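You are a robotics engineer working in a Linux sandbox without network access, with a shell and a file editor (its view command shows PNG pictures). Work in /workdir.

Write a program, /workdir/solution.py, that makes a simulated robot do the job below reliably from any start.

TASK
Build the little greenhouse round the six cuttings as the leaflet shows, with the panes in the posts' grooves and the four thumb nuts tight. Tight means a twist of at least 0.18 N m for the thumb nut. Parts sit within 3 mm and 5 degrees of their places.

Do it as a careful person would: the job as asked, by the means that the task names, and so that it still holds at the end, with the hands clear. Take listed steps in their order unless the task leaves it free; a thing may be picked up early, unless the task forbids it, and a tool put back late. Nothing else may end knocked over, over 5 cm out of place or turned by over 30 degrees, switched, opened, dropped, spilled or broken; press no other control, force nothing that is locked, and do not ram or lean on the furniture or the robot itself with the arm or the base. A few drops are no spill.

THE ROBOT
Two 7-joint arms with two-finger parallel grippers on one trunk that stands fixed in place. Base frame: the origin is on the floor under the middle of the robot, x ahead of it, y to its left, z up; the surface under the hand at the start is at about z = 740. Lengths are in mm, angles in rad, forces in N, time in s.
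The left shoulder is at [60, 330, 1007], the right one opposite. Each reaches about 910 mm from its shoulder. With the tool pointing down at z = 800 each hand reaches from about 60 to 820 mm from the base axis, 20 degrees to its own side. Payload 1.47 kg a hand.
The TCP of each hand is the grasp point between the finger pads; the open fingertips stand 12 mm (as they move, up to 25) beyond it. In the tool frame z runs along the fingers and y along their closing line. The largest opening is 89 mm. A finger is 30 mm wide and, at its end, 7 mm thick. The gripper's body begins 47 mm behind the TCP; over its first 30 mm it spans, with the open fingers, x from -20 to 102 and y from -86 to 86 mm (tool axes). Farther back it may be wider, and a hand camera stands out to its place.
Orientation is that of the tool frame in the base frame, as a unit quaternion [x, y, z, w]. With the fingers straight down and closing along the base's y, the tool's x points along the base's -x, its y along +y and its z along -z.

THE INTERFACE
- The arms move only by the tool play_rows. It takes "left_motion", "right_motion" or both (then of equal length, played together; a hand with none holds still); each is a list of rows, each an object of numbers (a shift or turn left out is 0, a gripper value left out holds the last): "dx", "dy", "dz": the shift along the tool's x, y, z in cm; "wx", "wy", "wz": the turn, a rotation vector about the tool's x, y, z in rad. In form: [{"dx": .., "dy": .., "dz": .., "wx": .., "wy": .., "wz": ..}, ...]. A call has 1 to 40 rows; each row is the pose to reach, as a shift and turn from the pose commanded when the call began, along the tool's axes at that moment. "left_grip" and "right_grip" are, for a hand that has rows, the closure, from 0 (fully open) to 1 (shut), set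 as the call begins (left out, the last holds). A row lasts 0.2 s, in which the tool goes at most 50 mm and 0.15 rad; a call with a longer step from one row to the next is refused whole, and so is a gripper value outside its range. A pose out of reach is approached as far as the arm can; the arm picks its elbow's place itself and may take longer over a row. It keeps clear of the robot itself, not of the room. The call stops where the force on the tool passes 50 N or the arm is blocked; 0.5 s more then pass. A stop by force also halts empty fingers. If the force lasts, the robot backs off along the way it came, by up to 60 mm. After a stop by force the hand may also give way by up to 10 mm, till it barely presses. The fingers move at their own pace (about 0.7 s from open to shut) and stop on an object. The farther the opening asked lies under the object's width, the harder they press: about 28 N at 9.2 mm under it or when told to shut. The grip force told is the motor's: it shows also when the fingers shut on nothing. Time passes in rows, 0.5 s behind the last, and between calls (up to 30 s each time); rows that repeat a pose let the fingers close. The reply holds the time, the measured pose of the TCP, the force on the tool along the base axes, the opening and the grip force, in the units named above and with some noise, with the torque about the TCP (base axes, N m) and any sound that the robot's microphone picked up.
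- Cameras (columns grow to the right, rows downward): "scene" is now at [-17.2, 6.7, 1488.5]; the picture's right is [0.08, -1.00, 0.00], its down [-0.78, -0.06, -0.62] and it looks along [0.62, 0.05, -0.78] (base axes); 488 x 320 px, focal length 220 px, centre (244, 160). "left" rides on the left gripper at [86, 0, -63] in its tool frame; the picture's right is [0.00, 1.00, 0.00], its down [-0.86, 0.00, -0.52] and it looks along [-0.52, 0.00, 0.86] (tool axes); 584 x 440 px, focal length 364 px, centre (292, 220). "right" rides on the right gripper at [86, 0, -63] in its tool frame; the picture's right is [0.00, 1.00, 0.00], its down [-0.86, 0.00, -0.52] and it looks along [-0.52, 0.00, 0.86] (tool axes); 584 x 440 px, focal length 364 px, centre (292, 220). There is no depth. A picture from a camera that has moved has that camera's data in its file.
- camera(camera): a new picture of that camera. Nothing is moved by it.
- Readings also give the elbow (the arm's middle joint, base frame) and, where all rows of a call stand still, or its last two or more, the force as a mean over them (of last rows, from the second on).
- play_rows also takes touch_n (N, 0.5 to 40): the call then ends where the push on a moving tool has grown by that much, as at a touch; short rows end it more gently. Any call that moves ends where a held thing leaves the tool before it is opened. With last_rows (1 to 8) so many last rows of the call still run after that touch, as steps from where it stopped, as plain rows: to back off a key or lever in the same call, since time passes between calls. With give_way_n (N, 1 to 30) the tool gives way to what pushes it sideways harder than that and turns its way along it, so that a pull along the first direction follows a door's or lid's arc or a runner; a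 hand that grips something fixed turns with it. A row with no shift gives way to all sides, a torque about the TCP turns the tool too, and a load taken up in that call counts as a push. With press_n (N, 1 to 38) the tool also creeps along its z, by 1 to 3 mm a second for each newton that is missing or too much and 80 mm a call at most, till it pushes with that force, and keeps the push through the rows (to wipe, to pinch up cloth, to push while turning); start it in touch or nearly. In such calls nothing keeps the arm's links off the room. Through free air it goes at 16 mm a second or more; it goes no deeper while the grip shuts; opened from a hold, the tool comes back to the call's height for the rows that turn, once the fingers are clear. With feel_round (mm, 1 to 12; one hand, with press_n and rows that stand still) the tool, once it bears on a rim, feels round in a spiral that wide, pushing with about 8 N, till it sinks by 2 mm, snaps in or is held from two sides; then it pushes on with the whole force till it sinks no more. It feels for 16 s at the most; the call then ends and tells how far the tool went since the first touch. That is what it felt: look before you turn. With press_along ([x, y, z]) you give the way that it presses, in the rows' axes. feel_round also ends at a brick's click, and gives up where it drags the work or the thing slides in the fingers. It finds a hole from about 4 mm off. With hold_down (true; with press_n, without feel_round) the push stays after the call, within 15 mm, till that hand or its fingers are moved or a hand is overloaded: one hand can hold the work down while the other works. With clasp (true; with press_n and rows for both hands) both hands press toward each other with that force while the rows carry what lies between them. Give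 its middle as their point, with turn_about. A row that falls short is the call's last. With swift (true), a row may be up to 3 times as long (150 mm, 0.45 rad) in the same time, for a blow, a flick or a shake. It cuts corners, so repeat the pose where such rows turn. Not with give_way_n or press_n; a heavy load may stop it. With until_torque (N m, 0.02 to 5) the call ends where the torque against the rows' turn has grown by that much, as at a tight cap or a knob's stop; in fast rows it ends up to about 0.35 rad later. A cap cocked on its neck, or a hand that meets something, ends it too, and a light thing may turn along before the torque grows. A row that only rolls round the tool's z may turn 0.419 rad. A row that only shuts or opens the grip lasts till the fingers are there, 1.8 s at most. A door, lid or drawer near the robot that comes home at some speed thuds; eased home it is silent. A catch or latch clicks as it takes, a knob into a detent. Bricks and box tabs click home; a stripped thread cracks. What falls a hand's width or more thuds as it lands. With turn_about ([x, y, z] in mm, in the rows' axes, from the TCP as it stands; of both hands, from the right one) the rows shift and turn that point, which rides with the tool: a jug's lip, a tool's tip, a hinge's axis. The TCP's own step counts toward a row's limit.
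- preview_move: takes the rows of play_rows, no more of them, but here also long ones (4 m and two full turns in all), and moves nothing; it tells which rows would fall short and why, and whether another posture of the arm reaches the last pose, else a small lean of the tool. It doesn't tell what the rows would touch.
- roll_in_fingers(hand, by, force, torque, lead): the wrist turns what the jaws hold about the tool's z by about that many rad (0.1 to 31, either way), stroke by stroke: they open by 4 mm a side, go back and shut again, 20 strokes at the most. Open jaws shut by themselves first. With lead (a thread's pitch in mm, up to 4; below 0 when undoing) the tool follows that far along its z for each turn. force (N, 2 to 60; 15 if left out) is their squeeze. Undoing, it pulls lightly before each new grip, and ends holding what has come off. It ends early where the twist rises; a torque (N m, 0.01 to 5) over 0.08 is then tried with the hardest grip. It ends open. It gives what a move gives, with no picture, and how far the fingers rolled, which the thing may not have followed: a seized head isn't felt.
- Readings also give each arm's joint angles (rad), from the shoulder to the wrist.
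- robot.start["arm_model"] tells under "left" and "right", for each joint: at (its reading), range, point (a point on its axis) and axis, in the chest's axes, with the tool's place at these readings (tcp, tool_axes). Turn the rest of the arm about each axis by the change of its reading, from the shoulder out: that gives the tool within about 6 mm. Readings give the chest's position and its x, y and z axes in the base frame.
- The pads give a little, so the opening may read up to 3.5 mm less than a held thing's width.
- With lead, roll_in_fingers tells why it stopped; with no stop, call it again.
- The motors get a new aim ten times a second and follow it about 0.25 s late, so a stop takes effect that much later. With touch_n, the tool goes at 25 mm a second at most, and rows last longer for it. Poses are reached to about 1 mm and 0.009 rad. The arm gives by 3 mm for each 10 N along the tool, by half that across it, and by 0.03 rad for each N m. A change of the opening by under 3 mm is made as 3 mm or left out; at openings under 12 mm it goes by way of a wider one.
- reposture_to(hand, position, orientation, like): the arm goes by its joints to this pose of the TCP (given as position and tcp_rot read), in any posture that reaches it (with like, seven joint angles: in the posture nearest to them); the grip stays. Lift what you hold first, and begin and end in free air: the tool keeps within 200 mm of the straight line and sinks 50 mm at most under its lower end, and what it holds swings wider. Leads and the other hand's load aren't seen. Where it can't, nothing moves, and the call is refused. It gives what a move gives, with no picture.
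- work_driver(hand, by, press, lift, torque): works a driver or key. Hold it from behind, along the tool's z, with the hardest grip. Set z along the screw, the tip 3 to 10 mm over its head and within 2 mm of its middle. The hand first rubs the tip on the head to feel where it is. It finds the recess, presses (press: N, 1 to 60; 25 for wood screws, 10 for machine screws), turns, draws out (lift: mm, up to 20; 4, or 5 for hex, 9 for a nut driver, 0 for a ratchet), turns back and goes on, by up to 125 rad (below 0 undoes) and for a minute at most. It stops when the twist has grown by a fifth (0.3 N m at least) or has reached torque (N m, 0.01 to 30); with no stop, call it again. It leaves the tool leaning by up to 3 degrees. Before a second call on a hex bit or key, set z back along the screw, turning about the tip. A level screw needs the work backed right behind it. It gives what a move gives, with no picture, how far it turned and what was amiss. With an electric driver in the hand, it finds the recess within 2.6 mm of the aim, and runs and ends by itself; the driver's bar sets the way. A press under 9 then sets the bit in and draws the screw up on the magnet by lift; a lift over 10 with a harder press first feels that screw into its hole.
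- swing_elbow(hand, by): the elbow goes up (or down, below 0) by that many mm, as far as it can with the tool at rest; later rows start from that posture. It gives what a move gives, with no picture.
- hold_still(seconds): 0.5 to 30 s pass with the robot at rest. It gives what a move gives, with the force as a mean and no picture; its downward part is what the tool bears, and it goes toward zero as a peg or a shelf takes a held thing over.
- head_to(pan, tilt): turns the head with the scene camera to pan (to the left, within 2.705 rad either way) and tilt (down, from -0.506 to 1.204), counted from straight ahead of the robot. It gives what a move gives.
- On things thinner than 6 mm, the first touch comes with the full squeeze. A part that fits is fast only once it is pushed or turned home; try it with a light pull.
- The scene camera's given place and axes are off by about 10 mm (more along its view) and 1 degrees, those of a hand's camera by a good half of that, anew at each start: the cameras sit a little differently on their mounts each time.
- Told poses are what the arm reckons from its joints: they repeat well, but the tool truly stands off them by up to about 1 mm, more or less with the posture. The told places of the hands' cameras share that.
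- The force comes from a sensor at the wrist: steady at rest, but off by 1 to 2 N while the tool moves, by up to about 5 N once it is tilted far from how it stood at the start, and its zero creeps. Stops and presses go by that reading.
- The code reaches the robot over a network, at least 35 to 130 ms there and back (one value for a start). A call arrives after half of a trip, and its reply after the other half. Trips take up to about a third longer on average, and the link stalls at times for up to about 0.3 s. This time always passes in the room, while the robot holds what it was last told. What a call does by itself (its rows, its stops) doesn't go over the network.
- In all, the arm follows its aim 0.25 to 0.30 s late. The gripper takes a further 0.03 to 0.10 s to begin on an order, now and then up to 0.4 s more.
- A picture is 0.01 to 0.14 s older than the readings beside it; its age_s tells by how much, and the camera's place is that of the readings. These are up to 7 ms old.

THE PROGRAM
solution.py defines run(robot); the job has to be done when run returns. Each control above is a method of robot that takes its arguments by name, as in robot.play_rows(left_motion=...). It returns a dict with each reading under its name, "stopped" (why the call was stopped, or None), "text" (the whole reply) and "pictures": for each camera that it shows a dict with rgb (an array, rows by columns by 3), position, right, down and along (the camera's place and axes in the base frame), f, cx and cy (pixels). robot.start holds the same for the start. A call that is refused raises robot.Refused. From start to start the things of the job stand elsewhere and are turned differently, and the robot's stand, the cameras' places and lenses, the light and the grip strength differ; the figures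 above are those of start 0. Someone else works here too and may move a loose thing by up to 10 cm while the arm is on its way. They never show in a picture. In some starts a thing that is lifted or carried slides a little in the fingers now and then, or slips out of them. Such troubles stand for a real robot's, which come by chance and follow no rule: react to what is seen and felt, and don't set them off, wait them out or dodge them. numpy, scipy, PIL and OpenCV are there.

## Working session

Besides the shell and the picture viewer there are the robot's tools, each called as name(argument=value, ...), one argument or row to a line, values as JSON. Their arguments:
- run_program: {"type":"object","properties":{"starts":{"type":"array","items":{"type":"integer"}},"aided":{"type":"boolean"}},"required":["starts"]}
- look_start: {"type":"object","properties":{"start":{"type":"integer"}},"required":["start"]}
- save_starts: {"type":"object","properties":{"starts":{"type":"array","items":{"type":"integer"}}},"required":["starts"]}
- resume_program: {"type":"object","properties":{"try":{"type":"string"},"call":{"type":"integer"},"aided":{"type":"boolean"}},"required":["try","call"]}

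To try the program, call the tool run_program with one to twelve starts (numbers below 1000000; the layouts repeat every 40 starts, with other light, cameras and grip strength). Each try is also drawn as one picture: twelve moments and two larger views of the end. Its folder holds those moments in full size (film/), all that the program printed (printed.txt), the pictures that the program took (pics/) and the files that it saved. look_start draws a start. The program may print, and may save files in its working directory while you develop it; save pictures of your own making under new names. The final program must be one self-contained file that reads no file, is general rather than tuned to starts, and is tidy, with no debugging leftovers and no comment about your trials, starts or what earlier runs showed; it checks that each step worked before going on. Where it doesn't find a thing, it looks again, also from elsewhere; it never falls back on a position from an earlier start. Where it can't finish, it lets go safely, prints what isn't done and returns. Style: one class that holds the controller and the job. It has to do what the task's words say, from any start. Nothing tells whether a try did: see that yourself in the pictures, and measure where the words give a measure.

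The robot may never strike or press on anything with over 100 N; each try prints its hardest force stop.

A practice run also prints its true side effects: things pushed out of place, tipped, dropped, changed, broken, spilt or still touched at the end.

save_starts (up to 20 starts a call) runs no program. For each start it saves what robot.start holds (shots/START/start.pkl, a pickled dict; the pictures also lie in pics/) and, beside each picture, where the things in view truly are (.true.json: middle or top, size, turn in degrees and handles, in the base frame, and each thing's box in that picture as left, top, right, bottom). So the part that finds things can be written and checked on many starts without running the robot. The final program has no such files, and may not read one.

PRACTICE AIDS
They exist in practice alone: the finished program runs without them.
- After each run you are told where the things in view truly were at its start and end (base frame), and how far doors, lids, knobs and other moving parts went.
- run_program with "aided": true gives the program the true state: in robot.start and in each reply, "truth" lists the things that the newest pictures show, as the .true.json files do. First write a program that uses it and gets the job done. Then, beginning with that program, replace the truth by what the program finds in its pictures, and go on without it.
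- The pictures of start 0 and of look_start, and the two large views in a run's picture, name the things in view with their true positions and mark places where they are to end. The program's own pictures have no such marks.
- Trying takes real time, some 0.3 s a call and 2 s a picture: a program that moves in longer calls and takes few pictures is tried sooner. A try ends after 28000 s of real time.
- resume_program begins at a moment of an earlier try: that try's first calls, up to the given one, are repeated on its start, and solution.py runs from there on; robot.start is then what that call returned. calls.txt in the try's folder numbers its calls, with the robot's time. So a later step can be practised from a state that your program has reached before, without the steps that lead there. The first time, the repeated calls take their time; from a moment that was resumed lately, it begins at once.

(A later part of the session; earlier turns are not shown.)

```bash
cd /workdir; sed -n 1,560p src/e_job.py
```

```text
# ---------------------------------------------------------------- the controller and the job

class Setback(Exception):
    """A step didn't work out."""


def new_part(sort, pose, seat=None):
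    return SimpleNamespace(kind=sort, pose=pose, seat=seat, lost=False, parked=0, in_hand=None, width=None)


def over_board(things):
    return things[things[:, 0, 2] + extents(things)[:, 2] > BOARD_Z + 2]


def astray(base, goal):
    """How far the base's rods are from where they would be at the goal."""
    rods = [(x, y, 0) for x, y in CORNERS]
    return norm((carry(base, rods) - carry(goal, rods))[:, :2], axis=1).max()


def swept(sort, T, way):
    """The room that a part takes up while it is shifted that way."""
    return moved([at(*shift) @ T for shift in np.linspace((0, 0, 0), way, 2 + int(norm(way) / 8))], sort.solid)


def lies_flat(part):
    return part.kind in PANES and abs(part.pose[2, 1]) > 0.7


def board_goal(pose, cost):
    return SimpleNamespace(pose=pose, seat=None, above=LIFT, cost=cost)


class Greenhouse:
    """Moves the arms, keeps track of the parts and builds the greenhouse."""

    def __init__(self, robot):
        self.robot = robot
        self.now = robot.start
        self.mount = {hand: at() for hand in SIDES}
        self.balance = {hand: 1.0 for hand in SIDES}
        self.opening = {hand: OPEN for hand in SIDES}
        self.held = {hand: None for hand in SIDES}
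        self.base = self.base_home = self.board = None
        self.keep_free = solid()
        self.parts = []
        self.holders = []
        self.failed = {hand: [] for hand in SIDES}
        self.upset = False
        self.fixtures = solid((250, 1200, -1500, 1500, 0, 955))
        self.random = np.random.default_rng(0)

    # ------------------------------------------------------------ where things are

    def tcp(self, hand):
        T = at(*self.now[hand + '_position'])
        T[:3, :3] = Rotation.from_quat(self.now[hand + '_tcp_rot']).as_matrix()
        return T

    def roll(self, hand):
        return SIDES[hand] * np.degrees(self.now[hand + '_joint angles'][6])

    def winding(self, hand):
        """How far the upper arm has turned round itself; the farther, the sooner the shoulder meets its limit."""
        return abs(np.degrees(self.now[hand + '_joint angles'][2]))

    def pose(self, part):
        return part.pose if part.seat is None else self.base @ part.seat

    def loose(self, sort):
        return [part for part in self.parts if part.kind is sort and part.seat is None]

    def free_seats(self, sort):
        return [seat for seat in sort.seats if not any(part.seat is seat for part in self.parts)]

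    def solids(self, *but, opaque=False):
        """The parts, apart from those named and those in a hand."""
        but += tuple(self.held.values())
        return joined(*[moved(self.pose(part), part.kind.solid) for part in self.parts
                        if not any(part is other for other in but) and not (opaque and part.kind in PANES)])

    def obstacles(self, *but, squeeze=0.0):
        base = solid() if self.base is None else moved(self.base, BASE.solid)
        return joined(self.fixtures, base, shrunk(self.solids(*but), squeeze))

    def blockers(self, *but):
        """What may hide a part from a camera."""
        return joined(moved(self.base, BASE.solid), self.solids(*but, opaque=True))

    def body(self, hand):
        """The gripper with what it holds, in the tool's frame."""
        part = self.held[hand]
        if part is None:
            return gripper(self.opening[hand])
        return joined(gripper(part.width), moved(part.in_hand, part.kind.solid))

    # ------------------------------------------------------------ moving

    def call(self, control, **arguments):
        """Uses one of the robot's controls and keeps its readings."""
        try:
            reply = getattr(self.robot, control)(**arguments)
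        except self.robot.Refused as why:
            raise Setback(f'{control} was refused: {why}') from why
        if control != 'camera':
            self.now = reply
        return reply

    def play(self, hand, poses, start=None, opening=None, **options):
        """Takes the tool through the poses; returns why it was stopped, or None."""
        if opening is not None:
            self.opening[hand] = opening
            options[hand + '_grip'] = float(np.clip(1 - opening / OPEN, 0, 1))
        poses, start, stopped = list(poses), self.tcp(hand) if start is None else start, None
        while poses and not stopped:
            back, rows = inv(start), []
            while poses and len(rows) < 40 and (not rows or norm(turn_of(back @ poses[0])) < 2.6):
                start = poses.pop(0)
                values = np.r_[carry(back, start[:3, 3]) / 10, turn_of(back @ start)]
                rows.append(dict(zip(('dx', 'dy', 'dz', 'wx', 'wy', 'wz'), values.tolist())))
            stopped = self.call('play_rows', **{hand + '_motion': rows}, **options)['stopped']
        part = self.held[hand]
        if part is not None and ('left the tool' in (stopped or '') or self.now[hand + '_grip_width'] < part.width - 8):
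            self.held[hand], part.pose, part.lost = None, self.tcp(hand) @ part.in_hand, True
            log('SLIP', part.kind.name, part.pose[:3, 3], 'since', self.now['clock'] - DEV.t_shut, 'from', DEV.p_shut)  #D
            raise Setback(f'a {part.kind.name} slipped out')
        return stopped

    def shift(self, hand, way, stride=20.0, start=None, **options):
        """Moves the tool in a straight line without turning it."""
        start = self.tcp(hand) if start is None else start
        count = int(np.ceil(norm(way) / stride))
        return self.play(hand, [at(*(np.multiply(way, k / count))) @ start for k in range(1, count + 1)], start, **options)

    def nudge(self, hand, now, goal, point, stride=10.0, **options):
        """Brings a point of the tool's frame nearest to its place at the goal, in the arm's own whole steps."""
        first, last = (Rotation.from_matrix(T[:3, :3]).as_euler('ZYX', degrees=True) for T in (now, goal))
        turns = np.round(2 * wrap(last - first)) / 2

        def pose(share, way):
            return step(now[:3, 3] + share * way, Rotation.from_euler('ZYX', first + share * turns, degrees=True).as_rotvec())

        way = np.round(carry(goal, point) - carry(pose(1, np.zeros(3)), point))
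        count = int(np.ceil(max(norm(way) / stride, norm(turns) / 4)))
        return self.play(hand, [pose(min(1, (k + 1) / count), way) for k in range(count + 1)], now, **options) if count else None

    def set_fingers(self, hand, opening):
        self.play(hand, [self.tcp(hand)] * 2, opening=opening)
        return self.now[hand + '_grip_width']

    def harm(self, hand, poses, things):
        """How much would come of it if the held part slipped out along these poses of the tool."""
        part = self.held[hand]
        poses = poses @ part.in_hand
        middles, lowest = poses[:, :2, 3] + part.kind.top / 2 * poses[:, :2, 2], bottoms(poses, part.kind.solid)
        reach, tops = extents(things)[:, :2] + 10, things[:, 0, 2] + extents(things)[:, 2]
        below = (abs(middles[:, None] - things[:, 0, :2]) < reach).all(2) & (tops < lowest[:, None] + 5)
        floors = np.where(below, tops, TABLE_Z).max(1)
        brink = np.exp(-np.maximum(middles[:, 0] - self.board[0][0], -40) / 50)
        return (0.3 + 3 * brink + (lowest - floors) / 40 * (1 + 8 * brink) + 2 * (floors > BOARD_Z + 1)).sum()

    def low_ways(self, hand, start, goal, things, tight):
        """Ways that keep the held part low, the most harmless first; it clears things even if it slides in the fingers."""
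        part, body, direct = self.held[hand], self.body(hand), glide(hand, start, goal, 26, 6.5, self.roll(hand))
        ways = []

        def snags(poses):
            slid = moved(at(z=-part.kind.slide) @ poses @ part.in_hand, part.kind.solid)
            return gaps(slid, over_board(things), 5).reshape(len(poses), -1).min(1) < 3

        low, high = np.sort([start[:2, 3], goal[:2, 3]], axis=0) + [(-60, -60), (150, 60)]
        for k in range(40):
            via = direct[self.random.integers(len(direct))].copy()
            via[:2, 3] = self.random.uniform(low, high) if k else via[:2, 3]
            line = np.concatenate([[start], glide(hand, start, via, 25, 6, self.roll(hand)), glide(hand, via, goal, 25, 6, None)])
            line[1:-1, 2, 3] += BOARD_Z + 16 - bottoms(line[1:-1], body)
            todo = np.arange(1, len(line) - 1)
            for _ in range(24):
                todo = todo[tight(line[todo]) | snags(line[todo])] if len(todo) else todo
                line[todo, 2, 3] += 10
            index = np.arange(len(line))
            line[:, 2, 3] = (line[:, 2, 3] - 50 * np.maximum(abs(index - index[:, None]) - 1, 0)).max(1)
            line = [start, *line, goal]
            rows = np.concatenate([np.linspace(A, B, 1 + int(apart(A, B) / 26), endpoint=False) for A, B in zip(line, line[1:])])
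            ways.append((self.harm(hand, rows, things), line[1:-1]))
        return [way for _, way in sorted(ways, key=lambda way: way[0])]

    def route(self, hand, start, goal):
        """Poses that lead to the goal within reach and clear of everything, or None."""
        body, things, empty = self.body(hand), self.obstacles(), self.held[hand] is None
        room = [gap(moved(T, body), things) for T in (start, goal)]
        spare_now, bend_now, _ = np.ravel(arm_state(hand, start))

        def tight(poses):
            need = np.minimum(*[min(0.6 * clear, clear - 1) + 0.15 * norm(poses[:, :2, 3] - T[:2, 3], axis=1)
                                for T, clear in zip((start, goal), room)])
            return gaps(moved(poses, body), things, 15).reshape(len(poses), -1).min(1) < np.minimum(need, 14)

        def passable(poses):
            spare, bend, _ = arm_state(hand, poses)
            return spare.min() >= min(1, spare_now - 1) and bend.min() >= min(15, bend_now - 3) and not tight(poses).any()

        def ways():
            if empty or apart(start, goal) < 130:
                yield []
            if not empty:
                yield from self.low_ways(hand, start, goal, things, tight)
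            for height, lean in itertools.product([*range(820, 1000, 22), 1040, 1100], (False, True)):
                yield [raised(hand, T, height, lean) for T in (start, goal)]
            for lean in (False, True) * 60:
                height = self.random.uniform(850, 1130)
                yield [raised(hand, T, height - self.random.uniform(0, 60), lean, *self.random.uniform((0, -80), (120, 80)))
                       for T in (start, goal)]

        for way in ways():
            stations = [start, *way, goal]
            legs = [(A, B, self.roll(hand) if i < 2 else None)
                    for i, (A, B) in enumerate(zip(stations, stations[1:])) if B is goal or not np.allclose(A, B)]
            if passable(np.concatenate([glide(hand, A, B, 8, 2.5, roll) for A, B, roll in legs])):
                legs = [glide(hand, A, B, *((45, 7.5) if empty else (26, 6.5)), roll) for A, B, roll in legs]
                empty or self.dev_route(hand, start, goal, way, np.concatenate(legs), things)  #D
                return [T for leg in legs for T in [*leg, *leg[-1:]][:None if len(leg) > 2 else -1]] + [goal]
        return None

    def travel(self, hand, goal, opening=None):
        """Takes the tool to the goal round whatever is in the way, with the other hand aside."""
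        self.rest(*(other for other in SIDES if other != hand))
        if self.held[hand] is None and self.winding(hand) > 55 and apart(self.tcp(hand), goal) > 70:
            self.rest(hand)
        self.go(hand, goal, opening)

    def headroom(self, hand):
        """How far the hand has to rise straight up for its part to be free of the board, rods, grooves and pockets."""
        part, things = self.held[hand], self.obstacles()
        if part is None:
            return 0
        body = moved(self.tcp(hand) @ part.in_hand, shrunk(part.kind.solid, 1.5))
        for z in range(0, 200, 3):
            if (gap(moved([at(z=z - 12), at(z=z)], body), things) > 0
                    and gap(moved(at(z=z - part.kind.slide), body), over_board(things)) > 0):
                return z
        return LIFT

    def go(self, hand, goal, opening=None):
        if opening is not None and opening > self.opening[hand] and gap(moved(self.tcp(hand), gripper(opening)), self.obstacles()) < 2:
            self.go(hand, goal)
            return self.set_fingers(hand, opening)
        if opening is not None:
            self.opening[hand] = opening
        rise = self.headroom(hand)
        poses = self.route(hand, at(z=rise) @ self.tcp(hand), goal)
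        if poses is None and self.tcp(hand)[2, 3] < 1000 and reaches(hand, goal):
            rise += 60
            poses = self.route(hand, at(z=rise) @ self.tcp(hand), goal)
        stopped = 'no clear way' if poses is None else self.shift(hand, rise * UP, 5) or self.play(hand, poses, opening=opening)
        if apart(self.tcp(hand), goal) > 10 or norm(turn_of(inv(goal) @ self.tcp(hand))) > 0.06:
            self.failed[hand].append((goal, 8))
            log('  short', goal[:3, 3], goal[:3, 2], goal[:3, 0], np.ravel(arm_state(hand, goal)), (inv(goal) @ self.tcp(hand))[:3, 3], np.degrees(turn_of(inv(goal) @ self.tcp(hand))), np.degrees(self.now[hand + '_joint angles']), self.now['text'][:200].replace('\n', ' '))  #D
            if poses:
                passed = int(np.argmin([apart(T, self.tcp(hand)) for T in poses]))
                self.play(hand, glide(hand, self.tcp(hand), poses[max(0, passed - 2)], 20, 4, self.roll(hand)))
                if not stopped:
                    self.get_free(hand)
            raise Setback(f'the {hand} hand did not arrive ({stopped or "out of reach"})')

    def get_free(self, hand):
        """Brings a wrist that is hemmed in by the trunk or the other shoulder forward, as far as there is room."""
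        start, body, things = self.tcp(hand), self.body(hand), self.obstacles()
        if carry(start, -WRIST_TO_TCP * UP)[0] > 280:
            return
        for turn, x, z in itertools.product((20, 10, 0), (30, 0), (20, 0, 40)):
            goal = at(x, 0, z) @ about(start[:3, 3], rot('y', turn)) @ start
            poses = glide(hand, start, goal, 10, 3, self.roll(hand))
            if reaches(hand, goal) and gap(moved(poses, body), things) > min(2, gap(moved(start, body), things) - 0.5):
                log('  get free', turn, x, z)  #D
                self.play(hand, poses)
                return

    def rest(self, *hands):
        """Puts hands aside, out of the other's way and of the scene camera's view, and unwinds their shoulders."""
        for hand in hands:
            home = at(330, 500 * SIDES[hand], 1080) @ DOWN
            if apart(self.tcp(hand), home) > 20:
                self.go(hand, home)
            if self.winding(hand) > 20:
< truncated lines 287-309 >
...f reaches(hand, [T, T @ at(z=10)]) and gap(moved(T, gripper(OPEN)), things) > 15:
                return T
        return None

    def look(self, hand, point, distance, turns=(0,), slant=0.0):
        """Pictures of the point with the camera turned these ways, as far as the hand gets there."""
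        views = []
        for turn in turns:
            T = self.viewpoint(hand, np.array(point, float), distance, turn, slant)
            try:
                if T is not None:
                    self.travel(hand, T, OPEN)
                    views.append(self.snap(hand))
            except Setback:
                pass
        return views

    def look_down(self, hand, part):
        return self.look(hand, middle_of(part.kind, part.pose), 220, (0, 70, -70))

    def look_round(self, point, distance):
        """Pictures of the point from all sides, by the hand that gets round it best."""
        turns = (-130, -60, 0, 60, 130)
        hands = sorted(SIDES, key=lambda hand: norm(point - SHOULDERS[hand]))
        hand = min(hands, key=lambda hand: max(1, sum(self.viewpoint(hand, point, distance, turn, SLANT) is None
                                                      for turn in turns)))
        return self.look(hand, point, distance, turns, SLANT)

    def spot(self):
        """The base's rough place, from the scene camera."""
        self.rest(*SIDES)
        for pan, tilt in ((0, 0.85), (0.3, 0.8), (-0.3, 0.8), (0, 0.65), (0, 1.0)):
            self.call('head_to', pan=pan, tilt=tilt)
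            yield from spot_base(make_view(self.call('camera', camera='scene')['pictures']['scene'], at()))

    def sight_base(self, views, near):
        """The base's pose and its support, from anywhere round a rough place."""
        top = BASE.edges if self.free_seats(ROOF) else carried(ROOF.seats[0], ROOF.edges)
        T = top_guesses(views, top, near[:2, 3] - 230, near[:2, 3] + 230, range(-12, 13, 2), 2.0, 1)[0]
        return fit(views, top, T, (20, 20, 20, 3, 3, 3), solid())

    def calibrate(self, hand):
        """Finds how the hand's camera sits on its mount, and with that the base; returns the pictures."""
        for rough in self.spot() if self.base is None else [self.base] * 2:
            views = self.look(hand, carry(rough, BASE_TOP * UP), 400, (0, -100, -50, 50, 100))
            sightings = [(view, *self.sight_base([view], rough)) for view in views]
            sightings = [(view, T) for view, T, support in sightings if support > 0.3]
            if len(sightings) >= 3:
                mount, base, scatter = solve_mount(*zip(*sightings))
                log('calibrate', hand, len(sightings), scatter, base[:3, 3])  #D
                if scatter < 2.5:
                    self.mount[hand], self.base = mount, levelled(base, BOARD_Z)
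                    for view in views:
                        view.pose = view.told @ mount
                    self.balance[hand] = white_balance(views, self.base)
                    views[0].image *= self.balance[hand]
                    return views[:1]
        raise Setback('the base was not found')

    def scan(self, hand, distance, spots):
        return [view for x, y in spots
                for view in self.look(hand, carry(self.base_home, (x, y * SIDES[hand], BASE_TOP)), distance)]

    def survey(self):
        """Finds the base, the board, the leaflet and all the parts."""
        views = []
        for hand in SIDES:
            views += self.calibrate(hand)
            self.base_home = self.base
            views += self.scan(hand, 400, ((-110, 40), (-90, 230), (-90, 430), (110, 430), (110, 230)))
        low, high, leaflet = survey_board(views, self.base)
        self.board, self.fixtures = (low, high), joined(leaflet, furniture(low, high))
        log('board', low - self.base[:2, 3], high - self.base[:2, 3], carry(inv(self.base), leaflet[0, 0] - leaflet[0, 1] * 74 - leaflet[0, 3] * 107.5), leaflet[0, 4, 1])  #D
        self.find_missing(views)
        for pane in self.loose(SHORT_PANE) + self.loose(LONG_PANE):
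            holders = [block(8, 10, 0, HOLDER_TOP + 3, side * pane.kind.solid[0, 4, 0] * 2 / 3) for side in (1, -1)]
            self.fixtures = joined(self.fixtures, moved(pane.pose, solid(*holders)))
            self.holders.append(levelled(pane.pose, BOARD_Z))

    def missing(self, sort):
        return len(sort.seats) - sum(part.kind is sort for part in self.parts)

    def add(self, sort, T):
        """Takes a sighting for a missing part if nothing else is known to be there."""
        middle = moved(T, solid(block(1, 1, sort.top / 2, sort.top / 2)))
        twins = [moved(self.pose(part), part.kind.solid[:2]) for part in self.parts if part.kind.colour == sort.colour]
        clear = gap(middle, joined(*twins)) > 3 and gap(middle, self.obstacles()) > -4
        self.missing(sort) and log('  add', sort.name, clear, T[:3, 3] - self.base[:3, 3], tilt_of(T), self.dev_error(sort, T))  #D
        if self.missing(sort) and clear:
            self.parts.append(new_part(sort, T))

    def alike(self, sort):
        """The known things that could be taken for that sort: those of its colour, or else all with straight edges."""
        if sort.colour:
            return joined(*[moved(self.pose(part), sort.solid) for part in self.parts if part.kind is sort])
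        bodies = [moved(self.pose(part), part.kind.solid[:2]) for part in self.parts]
        return joined(self.fixtures[:1], moved(self.base, BASE.solid[:1]), *bodies)

    def find(self, sorts, views, low, high, floors=(0,)):
        """Adds the missing parts that the views show between low and high; looks closer at tumbled ones."""
        for sort in [sort for sort in sorts if self.missing(sort) and not (sort in PANES and self.holders)]:
            for T, support in standing(views, sort, low, high, self.alike(sort), self.blockers(), len(floors) > 1):
                on_board = (T[:2, 3] > self.board[0] + 3).all() and (T[:2, 3] < self.board[1] - 3).all()
                support > 0.25 and self.missing(sort) and log('  standing', sort.name, support, on_board)  #D
                if support > sort.enough and (on_board or sort not in (POT, NUT)):
                    self.add(sort, T)
        for sort in sorts:
            seen = []
            while self.missing(sort) and len(seen) < (6 if sort.colour else 3):
                places = (colour_guesses(views, sort, low, high, self.alike(sort), floors) if sort.colour else
                          [middle_of(sort, T) for _, T in fallen_guesses(views, sort, low, high, self.alike(sort))])
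                places = [place for place in places if all(norm(place - other) > 25 for other in seen)
                          and gap(moved(at(*place), solid(block(1, 1, 0, 1))), self.fixtures) > -4]
                if not places:
                    break
                seen.append(places[0])
                self.study(sort, places[0])

    def study(self, sort, place):
        """Looks closely for a missing part near the place that may lie any way."""
        views = self.look_round(place, 300 if sort in (*PANES, ROOF) else 230)
        self.dev_study(sort, place, views)  #D
        if len(views) >= 2:
            known, blockers = self.alike(sort), self.blockers()
            T, support, like = (fit_tumbled(views, sort, place, known, blockers, self.random) if sort.colour else
                                fit_fallen(views, sort, place, known, blockers))
            log('  study', sort.name, len(views), place - self.base[:3, 3], support, like)  #D
            if support > 0.3 and like > 0.2:
                self.add(sort, levelled(T, BOARD_Z) if tilt_of(T) < 4 and abs(T[2, 3] - BOARD_Z) < 3 else T)

    def find_missing(self, views=()):
        """Searches the whole board for missing parts, from nearer if these views don't show them."""
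        order = (ROOF, POST, LONG_PANE, SHORT_PANE, POT, NUT)
        low, high = self.board[0] - 45, self.board[1] + 95
        low[1] -= 50
        if views:
            self.find(order, views, low, high)
        if any(map(self.missing, order)):
            spots = [(x, y) for x in (-150, -10) for y in (70, 240, 410)] + [(150, 410), (150, 260)]
            spots = spots + self.random.uniform(-30, 30, 2)
            self.find(order, self.scan('left', 320, spots) + self.scan('right', 320, spots), low, high, FLOORS)

    def find_lost(self):
        """Looks for each part that was not where it was thought to be, first round about that place."""
        self.dev_refind()  #D
        for part in [part for part in self.parts if part.lost]:
            self.parts = [other for other in self.parts if other is not part]
            place = np.r_[part.pose[:2, 3], BOARD_Z + 20]
            views = self.look_round(place, 340)
            self.dev_study(part.kind, place, views)  #D
            self.find_at_seats(part.kind, views, place)
            self.find([part.kind], views, place[:2] - 170, place[:2] + 170, FLOORS)
            if self.missing(part.kind):
                self.find_missing()

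    def find_at_seats(self, sort, views, place):
        """Adds a missing part that has come to rest in or just over a seat near the place."""
        for seat in self.free_seats(sort):
            goal = self.base @ seat
            near = seeing(views, carry(goal, sort.top * UP))
            if near and norm(goal[:2, 3] - place[:2]) < 40 and self.missing(sort):
                T, support = fit_seated(near, sort, goal, self.solids(opaque=True))
                log('  at seat', sort.name, support, (inv(goal) @ T)[:3, 3], np.degrees(turn_of(inv(goal) @ T)))  #D
                if support > sort.enough:
                    self.parts.append(new_part(sort, T, seat if sort is not NUT and sits(inv(goal) @ T) else None))

    def measure_part(self, part, views, enough=0.22):
        """Refines the pose of a loose part that should be in view.

        The last view has to show it too, unless that sees it edge on or through a pane, which may glare.
        """
        upright = tilt_of(part.pose) < 3
        slack = (4, 4, 0.5, 0.5, 0.2, 5) if upright else (3, 3, 3, 4, 4, 4)
        edges = part.kind.edges if upright else part.kind.fallen
        T, support = fit(views, edges, part.pose, slack, self.blockers(part), (12, 8, 5, 3, 2))
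        last = fit(views[-1:], edges, T, slack, self.blockers(part), (3,))[1]
        veiled = hidden(views[-1].pose[:3, 3], carry(T, edges[:, :3]), self.solids(part), 0).mean() > 0.4
        log('  measure', part.kind.name, support, last, veiled, (T - part.pose)[:3, 3], self.dev_error(part.kind, T))  #D
        self.dev_draw('measure', views[-1], [(edges, T)])  #D
        if support < enough or apart(T, part.pose) > 8 or last < enough and not (veiled or lies_flat(part)):
            part.lost = True
            raise Setback(f'a {part.kind.name} is not where it was')
        part.pose = T

    def measure_grip(self, hand, view, slack=None):
        """Refines where the held part sits in the fingers."""
        part = self.held[hand]
        T, support = fit_held(view, part.kind, part.in_hand, slack or part.kind.play)
        log('  grip', part.kind.name, support, (T @ inv(part.in_hand))[:3, 3], np.degrees(turn_of(T @ inv(part.in_hand))))  #D
        part.in_hand = T

    def measure_pane(self, hand, near):
        """Holds the pane over bare board on its way to that pose of the tool, and refines where it sits in the fingers."""
        part, things, here = self.held[hand], self.obstacles(), (self.tcp(hand) - near)[:3, 3]
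        moves = np.array([*itertools.product(*[range(-300, 301, 20)] * 2, (0, -50, -100), (0, 30, -30, 60, -60))])
        detours = norm(moves[:, :3] - here, axis=1) + 1.3 * norm(moves[:, :3], axis=1) + 2 * abs(moves[:, 3])
        for x, y, z, turn in moves[np.argsort(detours)[:6000]]:
            T = at(x, y, z) @ about(near[:3, 3], rot('z', turn)) @ near
            eye, (corners, out) = (T @ LENS)[:3, 3], pane_end(T, part.kind, part.in_hand)
            rays = np.vstack([corners + way * out for way in np.arange(-8, 15, 4)]) - eye
            spots = eye + rays * (BOARD_Z + 1 - eye[2]) / rays[:, 2:]
            if ((spots[:, :2] > self.board[0] + 10).all() and (spots[:, :2] < self.board[1] - 10).all()
                    and not hidden(eye, spots + 10 * UP, things, 9).any()
                    and reaches(hand, T) and gap(moved(T, self.body(hand)), things) > 8):
                self.travel(hand, T)
                view = self.snap(hand)
                self.measure_grip(hand, view)
                T, support = fit_pane_end(view, part.kind, part.in_hand)
                log('  end', x, y, z, turn, support, (T @ inv(part.in_hand))[:3, 3], np.degrees(turn_of(T @ inv(part.in_hand)))[1])  #D
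                part.in_hand = T if support > 0.3 else part.in_hand
                return

    def base_edges(self):
        """The edges of the base and of the parts on it."""
        return np.vstack([BASE.edges] + [carried(part.seat, part.kind.edges)[::3] for part in self.parts if part.seat is not None])

    def shows_base(self, views, hand, near=None):
        """Refines the base's pose if the views show it."""
        blockers = joined(shrunk(self.solids(opaque=True), 2.5), self.in_view(hand, views))
        T, support = max((fit(views, self.base_edges(), self.base if near is None else near, (4, 4, 1, 0.1, 0.1, 1.5),
                              blockers, (*wide, 8, 5, 3, 2)) for wide in ((), (18, 12))), key=lambda found: found[1])
        log('  base', support, (T - self.base)[:3, 3], T[:3, 3], swing_twist(T)[1])  #D
        if support > 0.2:
            self.base = T
        return support > 0.2

    def measure_base(self, views, hand):
        if not self.shows_base(views, hand):
            raise Setback('the base is not where it was')

    def in_view(self, hand, views):
        """The held part as it stands in the last view."""
        part = self.held[hand]
        return solid() if part is None or part.kind in PANES else moved(views[-1].tool @ part.in_hand, part.kind.solid)

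    def measure_seat(self, hand, goal, views):
        """The held part's place, as exactly as the views show the rod or the grooves that it has to meet."""
        sort, before = self.held[hand].kind, self.base
        if sort is ROOF:
            return goal
        self.measure_base(views, hand)
        goal = levelled(self.base @ inv(before) @ goal, goal[2, 3])
        if sort is NUT:
            tip = at(*goal[:2, 3], self.base[2, 3] + ROD_TIP)
            T, support = fit(views, ROD_EDGES, tip, (1, 1, 0.3, 0.1, 0.1, 0.1), self.in_view(hand, views), (4, 3, 2))
            log('  rod', support, (T - tip)[:3, 3])  #D
            return at(*(T - tip)[:2, 3]) @ goal
        if sort in PANES:
            ends = []
            for side in (1, -1):
                end = carry(goal, (side * (sort.solid[0, 4, 0] + 1), 0, sort.top))
                post = min((self.base @ seat for seat in POST.seats), key=lambda T: norm(T[:3, 3] - end))
```

```bash
cd /workdir; sed -n 561,900p src/e_job.py
```

```text
                T, support = fit(views, POST.edges, post, (0.7, 0.7, 0.3, 0.2, 0.2, 2), solid(), (3, 2))
                ends.append(min(carry(T, GROOVES), key=lambda groove: norm(groove - end)))
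                log('  groove', support, ends[-1] - end)  #D
            return at(*np.mean(ends, 0)[:2], goal[2, 3]) @ rot('z', bearing(ends[0] - ends[1]))
        return goal

    # ------------------------------------------------------------ choosing grips

    def opening_for(self, part, way):
        spare = 22 if tilt_of(part.pose) > 3 else 24 if part.kind in PANES else 13
        return min(OPEN, way.span + spare)

    def room_to_take(self, hand, part, way, others):
        """The least clearance while the hand comes at the part, shuts and lifts it."""
        T, wide = part.pose @ way.tool, gripper(self.opening_for(part, way))
        things = joined(others, moved(part.pose, part.kind.solid))
        room = gap(moved(T, wide), things, 8)
        if room < 0 or not reaches(hand, [T @ at(z=-BACK_OFF), at(z=LIFT) @ T]):
            return -np.inf
        return min(room, gap(moved([T @ at(z=-k * BACK_OFF / 3) for k in (1, 2, 3)], wide), things, 8),
                   gap(moved([T, at(z=LIFT / 2) @ T, at(z=LIFT) @ T], gripper(way.width)), others, 8))

    def room_to_put(self, hand, way, goal, things):
        """The least clearance while the hand lowers the part, lets go and backs off."""
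        T = goal.pose @ inv(way.in_hand)
        above = at(z=goal.above) @ T
        if not reaches(hand, [above, T @ at(z=-BACK_OFF)]):
            return 0
        loose = gripper(way.width + RELEASE)
        room = gap(moved(T, loose), things, 8)
        if room < 1:
            return 0
        return min(room, gap(moved([T @ at(z=-k * BACK_OFF / 3) for k in (1, 2, 3)], loose), things, 8),
                   gap(moved([at(z=k * goal.above / 4) @ T for k in (1, 2, 3, 4)], gripper(way.width)), things, 8))

    def plan(self, part, goals, limit, squeeze=0.0, pose=None, but=()):
        """The easiest hand, grip and goal by which the part gets to one of the goals, or None.

        With a squeeze the hand may come that much nearer to the other parts than it should.
        With a pose the plan is made as if the part lay there; the parts in but are left out of account.
        """
        if not goals:
            return None
        others, best = self.obstacles(part, *but, squeeze=squeeze), None
        part = part if pose is None else new_part(part.kind, pose)
        ways = [way for way in part.kind.grips if (way.square or part.kind in PANES or tilt_of(part.pose) < 45)
                and not (way.rough and goals[0].seat is not None)]
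        tools, costs = part.pose @ np.array([way.tool for way in ways]), np.array([way.cost for way in ways])
        poses, more = np.array([goal.pose for goal in goals]), np.array([goal.cost for goal in goals])
        options = [(cost, hand, way) for hand in SIDES for cost, way in zip(costs + self.effort(hand, tools), ways)]
        for cost, hand, way in sorted(options, key=lambda option: option[0]):
            if cost + more.min() >= limit:
                break
            room = self.room_to_take(hand, part, way, others) + squeeze / 4
            totals = cost + self.effort(hand, poses @ inv(way.in_hand)) + more + 3 / room if room >= 1 else []
            for k in np.argsort(totals)[:40]:
                other = self.room_to_put(hand, way, goals[k], others) if totals[k] + 0.4 < limit else 0
                if other >= 1 and totals[k] + 3 / other < limit:
                    limit = totals[k] + 3 / other
                    best = SimpleNamespace(cost=limit, part=part, hand=hand, way=way, goal=goals[k])
        return best

    def mishaps(self, hand, poses):
        """For each pose, the weight of the hand's failures in poses like it."""
        costs = np.zeros(len(poses))
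        for T, weight in self.failed[hand]:
            alike = np.einsum('ij,nij->n', T[:3, :3], poses[:, :3, :3]) > 1 + 2 * np.cos(np.radians(4 * weight))
            costs += weight * (alike & (norm(poses[:, :3, 3] - T[:3, 3], axis=1) < 20 * weight))
        return costs

    def effort(self, hand, poses):
        return strain(hand, poses) + self.mishaps(hand, poses)

    def seat_goals(self, sort, seats):
        return [SimpleNamespace(pose=levelled(self.base, BOARD_Z) @ seat @ rot('z', turn), seat=seat, above=sort.above, cost=0.0)
                for seat in seats for turn in sort.turns]

    def holder_goals(self, pane, but=()):
        return [board_goal(T @ rot('z', turn), 0.0) for T in self.holders for turn in (0, 180)
                if gap(moved(T, pane.kind.solid), self.solids(pane, *but)) > 8]

    def parking_goals(self, part, hand=None, but=()):
        """Free spots on the board near the part, within easy reach of the hand or else of the one nearest to a seat."""
        low, high = self.board
        lying = tilt_of(part.pose) > 45 and part.kind in (POT, POST)
        radius = 50 if lying else norm(part.kind.solid[:, 4, :2], axis=1).max()
        hx, hy = (55, radius) if part.kind in PANES else (radius, radius)
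        spots = np.array([(x, y, BOARD_Z) for x in np.arange(low[0] + hx + 8, high[0] - hx, 15)
                          for y in np.arange(low[1] + hy + 8, high[1] - hy - 8, 15)])
        columns = solid(*[block(hx, hy, BOARD_Z + 3, BOARD_Z + 200, x, y) for x, y, _ in spots])
        things = joined(self.obstacles(part), shrunk(self.keep_free, -18))
        room = gaps(columns, over_board(things), 45)
        seats = [(self.base @ seat)[:3, 3] for seat in self.free_seats(part.kind)]
        hand = hand or min(SIDES, key=lambda hand: min(norm(seat - SHOULDERS[hand]) for seat in seats))
        far = norm((spots - SHOULDERS[hand])[:, :2], axis=1)
        costs = norm(spots - part.pose[:3, 3], axis=1) / 300 + ((45 - room) / 20) ** 2 + np.maximum(0, far - 650) / 10
        chosen = []
        for k in np.argsort(costs):
            if room[k] > 8 and len(chosen) < 6 and all(norm(spots[k] - spots[other]) > 50 for other in chosen):
                chosen.append(k)
        if part.kind in PANES:
            return self.holder_goals(part, but) + [
                board_goal(at(*spots[k]) @ rot('z', turn) @ at(y=np.sign(tilt) * 47) @ rot('x', tilt), costs[k] + 15)
                for k in chosen for turn in (90, -90) for tilt in (25, -25, 50, -50)]
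        stands = [(at(), 0)] + (part.kind.stands if tilt_of(part.pose) > 35 else [])
        goals = []
        for k in chosen:
            places = [at(*spots[k]) @ rot('z', turn) for turn in range(0, 360, 30)]
            upright = [board_goal(T @ stand, costs[k] + cost) for T in places for stand, cost in stands]
            goals += upright
            for T in [T @ part.kind.lying for T in places] if lying and k in chosen[:4] else []:
                later = self.plan(part, upright, 24, pose=T)
                goals += [board_goal(T @ rot('z', side), later.cost + 2) for side in range(0, 360, 90) if later]
        return goals

    def rod_of(self, nut):
        """The seat, in a list, of the rod on which the nut stands."""
        return [seat for seat in self.free_seats(NUT) if apart(self.base @ seat, nut.pose) < 14
                and norm((self.base @ seat - nut.pose)[:2, 3]) < 4]

    def next_move(self, parts, seats, but=()):
        """The easiest move of a part to a seat, or else to a spot from which it can be taken better."""
        best = None
        for part in parts:
            if part.kind is NUT and self.rod_of(part):
                return self.plan(part, self.seat_goals(NUT, self.rod_of(part)), 50)
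            if seats and (tilt_of(part.pose) < 6 or part.kind is ROOF):
                limit = best.cost if best else 9 if part.kind in (POT, POST, NUT) and not part.parked else 50
                best = self.plan(part, self.seat_goals(part.kind, seats), limit, but=but) or best
        for squeeze in (0, 2, 4):
            for part in parts if best is None else []:
                goals = self.parking_goals(part, but=but) if part.parked < 4 and not (squeeze and part.kind in PANES) else []
                best = self.plan(part, goals, best.cost if best else 60, squeeze, but=but) or best
        best and log('move', best.part.kind.name, best.hand, 'seat' if best.goal.seat is not None else 'park %.0f' % tilt_of(best.goal.pose), 'lean', best.way.lean, best.cost, best.way.cost, best.part.pose[:3, 3] - self.base[:3, 3], tilt_of(best.part.pose), best.goal.pose[:3, 3] - self.base[:3, 3])  #D
        return best

    # ------------------------------------------------------------ taking and putting

    def take(self, hand, part, way):
        """Comes at the part under the camera's eye and grips it."""
        near, views = part.pose @ way.tool @ at(z=-BACK_OFF), []
        attempt = (part.pose @ way.tool, 2)
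        self.failed[hand].append(attempt)
        if part.kind is NUT:
            views = self.look_from(hand, [near @ rot('z', turn) for turn in (90, -90, 60, -60)], 1)
        elif lies_flat(part):
            views = self.look_down(hand, part)
        elif part.kind in PANES:
            views = self.look_from(hand, [near @ at(y=side) for side in (50, -50)], 1)
        self.travel(hand, near, self.opening_for(part, way))
        views.append(self.snap(hand))
        self.measure_part(part, views)
        self.nudge(hand, views[-1].tool, part.pose @ way.tool @ at(z=10 - BACK_OFF), np.zeros(3))
        blocked = self.nudge(hand, self.tcp(hand), part.pose @ way.tool, np.zeros(3), 5, touch_n=5)
        views.append(self.snap(hand))
        self.measure_part(part, views)
        off = (inv(views[-1].tool) @ part.pose @ way.tool)[:3, 3]
        if blocked and off[2] > 5:
            raise Setback(f'the hand met something on its way to a {part.kind.name}')
        if blocked or norm(off) > 0.8:
            self.nudge(hand, views[-1].tool, part.pose @ way.tool @ at(z=-off[2] - 1 if blocked else 0), np.zeros(3), 2)
        width = self.set_fingers(hand, 0)
        log('  shut', width, off, 'BLOCKED' if blocked else '', self.now[hand + '_wrist_force'])  #D
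        if not way.width - 4 < width < way.width + (3 if way.square else 12):
            part.lost = True
            raise Setback(f'a {part.kind.name} was not gripped')
        self.failed[hand] = [failure for failure in self.failed[hand] if failure is not attempt]
        view = self.snap(hand)
        off = (inv(view.tool) @ part.pose @ way.tool)[:3, 3]
        self.held[hand], part.in_hand, part.width = part, at(off[0], 0, off[2]) @ way.in_hand, way.width
        if part.kind is NUT:
            self.measure_grip(hand, view, (2, 0.5, 0.01, 0.01, 0.01, 0.01))
        DEV.t_shut, DEV.p_shut = self.now['clock'], part.pose[:3, 3].copy()  #D

    def let_go(self, hand):
        """Opens the fingers a little and draws the hand back."""
        part, self.held[hand] = self.held[hand], None
        part.pose = self.tcp(hand) @ part.in_hand
        self.set_fingers(hand, part.width + RELEASE)
        self.back_off(hand)

    def back_off(self, hand):
        self.shift(hand, -BACK_OFF * self.tcp(hand)[:3, 2], 12)

    def height(self, hand, goal):
        """How far the held part is above its place."""
        return (self.tcp(hand) @ self.held[hand].in_hand)[2, 3] - goal[2, 3]

    def line_up(self, hand, view, goal, height):
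        """Brings the held part to a height over its place; tells how far off it was sideways, or None if it touched."""
        part = self.held[hand]
        if part.kind is NUT:
            goal = at(*goal[:3, 3]) @ rot('z', swing_twist(view.tool @ part.in_hand)[1])
        off = inv(goal) @ view.tool @ part.in_hand
        log('  off', off[:3, 3], np.degrees(turn_of(off)))  #D
        self.dev_draw('hover', view, [(part.kind.edges, view.tool @ part.in_hand), (BASE.edges, self.base)] + [(p.kind.edges, self.pose(p)) for p in self.parts if p.seat is not None and p.kind in (POST, ROOF)])  #D
        guard = {'touch_n': 5} if part.kind in PANES else {}
        touched = self.nudge(hand, view.tool, at(z=height) @ goal @ inv(part.in_hand), part.in_hand[:3, 3], 8, **guard)
        return None if touched else abs(off[:2, 3]).max()

    def park(self, hand, goal):
        """Sets the held part down on the board, or a pane between its holders."""
        part = self.held[hand]
        slot = part.kind in PANES and tilt_of(goal) < 5
        entry = HOLDER_TOP if slot else 6
        hover = part.kind.slide if slot else 4
        self.travel(hand, at(z=entry + hover + 6) @ goal @ inv(part.in_hand))
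        for probe in PROBES:
            view = self.snap(hand)
            if part.kind not in PANES:
                self.measure_grip(hand, view)
            self.line_up(hand, view, goal @ at(*probe), entry + hover)
            self.shift(hand, -(entry + hover + 6) * UP, 2, touch_n=3)
            log('  parked', self.height(hand, goal))  #D
            if not slot or self.height(hand, goal) < HOLDER_TOP - 2.5:
                break
            self.shift(hand, 5 * UP)
        self.let_go(hand)
        part.pose, part.parked = levelled(part.pose, BOARD_Z) if tilt_of(goal) < 45 else goal, part.parked + 1
        if part.kind is POST or part.kind in PANES:
            part.lost = self.upset = True
        else:
            self.measure_part(part, [self.snap(hand)])

    def set_aside(self, hand):
        """Parks the held part with the grip that the hand has on it."""
        part = self.held[hand]
        part.pose, things = self.tcp(hand) @ part.in_hand, self.obstacles()
        goals = self.parking_goals(part, hand)
        costs = [goal.cost + strain(hand, goal.pose @ inv(part.in_hand))[0] for goal in goals]
        for k in np.argsort(costs)[:300]:
            if self.room_to_put(hand, part, goals[k], things) >= 1:
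                return self.park(hand, goals[k].pose)
        raise Setback(f'there is no place to set a {part.kind.name} down')

    def enter(self, hand, goal):
        """Tries to start the held part into its seat; draws back if it meets a rim."""
        sort, start = self.held[hand].kind, self.height(hand, goal)
        stopped = self.shift(hand, (sort.entry - sort.entered - 1.5 - start) * UP, 1.5, touch_n=3)
        depth = sort.entry - self.height(hand, goal)
        log('  enter', stopped, depth, self.now[hand + '_wrist_force'])  #D
        if not stopped or depth >= sort.entered - 1:
            return True
        self.shift(hand, np.round(max(depth + sort.hover, 4)) * UP, 3)
        return False

    def feel_in(self, hand, goal):
        """Lowers a pane into its grooves in small steps, since a firm push on one end would turn it in the fingers.

        If an end meets its post, the pane is drawn back and that end is told, as 0 or 1.
        """
        part, free = self.held[hand], self.call('hold_still', seconds=0.5)
        while self.height(hand, goal) > part.kind.entry - part.kind.entered:
            self.play(hand, [at(z=-2) @ self.tcp(hand)] * 4)
            force, torque = (np.subtract(self.now[hand + name], free[hand + name]) for name in ('_wrist_force', '_wrist_torque'))
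            if force[2] > 1.3:
                torque = 1000 * torque - np.cross(self.tcp(hand)[:3, :3] @ part.in_hand[:3, 3], force)
                depth = part.kind.entry - self.height(hand, goal)
                log('  enter blocked', depth, force, 'at', -torque @ goal[:3, 1] / force[2])  #D
                self.shift(hand, np.round(max(depth + part.kind.hover, 5)) * UP, 3)
                return int(torque @ goal[:3, 1] > 0)
        log('  enter free')  #D
        return None

    def press(self, hand, goal, radius=0, rock=0):
        """Presses the held part down lightly while moving and rocking it round; tells how far above its place it ends."""
        start = self.tcp(hand)
        places = [at(radius * x, radius * y) @ about(start[:3, 3], step((0, 0, 0), np.radians(rock) * np.array([-y, x, x * y])))
                  @ start for x, y in (ROUND if radius or rock else [(0, 0)] * 3) for _ in range(2)]
        self.play(hand, places, start, press_n=2.5, press_along=(-start[2, :3]).tolist())
        log('  press', radius, rock, self.height(hand, goal), (self.tcp(hand) - start)[:3, 3], self.now[hand + '_wrist_force'])  #D
        return self.height(hand, goal)

    def look_from(self, hand, poses, count=9, opening=None):
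        """Pictures from the first few of these poses of the tool that are within reach and clear."""
        views = []
        for T in poses:
            within = reaches(hand, T) and self.mishaps(hand, T[None])[0] < 8
            if within and len(views) < count and gap(moved(T, self.body(hand)), self.obstacles()) > 4:
                self.travel(hand, T, opening)
                views.append(self.snap(hand))
        return views

    def aim(self, hand, goal, views, probe):
        """Lines the held part up just over its seat, off it by the probe; returns the seat as last seen."""
        sort = self.held[hand].kind
        for look in range(4):
            views[3:] = [self.snap(hand)]
            if sort not in PANES:
                self.measure_grip(hand, views[-1])
            goal = self.measure_seat(hand, goal, views)
            off = self.line_up(hand, views[-1], goal @ probe, sort.entry + sort.hover)
            if off is None:
                raise Setback(f'a {sort.name} has shifted in the fingers')
            if off < 0.8 and look:
                break
        return goal

    def insert(self, hand, goal):
        """Starts the held part into its seat, or brings a nut over its rod; returns the seat as last seen."""
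        part = self.held[hand]
        above = at(z=part.kind.above) @ goal @ inv(part.in_hand)
        views = self.look_from(hand, [above @ rot('z', turn) for turn in (90, -90, 60, -60)], int(part.kind is NUT))
        self.travel(hand, above)
        for probe in PROBES:
            goal = self.aim(hand, goal, views, at(*probe))
            if part.kind is NUT or self.enter(hand, goal):
                return goal
        raise Setback(f'a {part.kind.name} does not go into its seat')

    def insert_pane(self, hand, goal, views):
        """Starts the held pane into its grooves; each try is aimed where the touches so far leave the best chance."""
        part = self.held[hand]
        half, above = part.kind.solid[0, 4, 0], at(z=part.kind.above) @ goal @ inv(part.in_hand)
        for doubt in (1.8, 2.5, 3.5):
            if sees_end(half, part.in_hand):
                self.measure_pane(hand, above)
            self.travel(hand, at(z=part.kind.above) @ goal @ inv(part.in_hand))
            errors = self.random.normal(0, (doubt, 0.8, 0.8), (5000, 3))
            for _ in range(4):
                along, first, second = max(PANE_PROBES, key=lambda probe: clears(errors + probe).all(0).sum())
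                log('  probe', along, first, second, len(errors))  #D
                goal = self.aim(hand, goal, views, step((along, (first + second) / 2, 0), (first - second) / (2 * half) * UP))
                end = self.feel_in(hand, goal)
                if end is None:
                    return goal
                errors = errors[~clears(errors + self.random.normal((along, first, second), 0.3, errors.shape))[end]]
        raise Setback(f'a {part.kind.name} does not go into its grooves')

    def settle(self, hand, goal):
        """Works the held part down until it sits, or a nut until it stands on its thread.

        A part that has slid in the fingers may seem to stop a little short; the picture afterwards decides.
        """
        sort = self.held[hand].kind
        low, force = (8.0, 4) if sort is NUT else (2.3, 9)
        for attempt, (radius, rock) in enumerate(JIGGLES):
            if radius or rock:
                self.press(hand, goal, *((max(radius, 1), 0) if sort is NUT else (radius, rock)))
            if attempt == 0 or self.height(hand, goal) > low:
```

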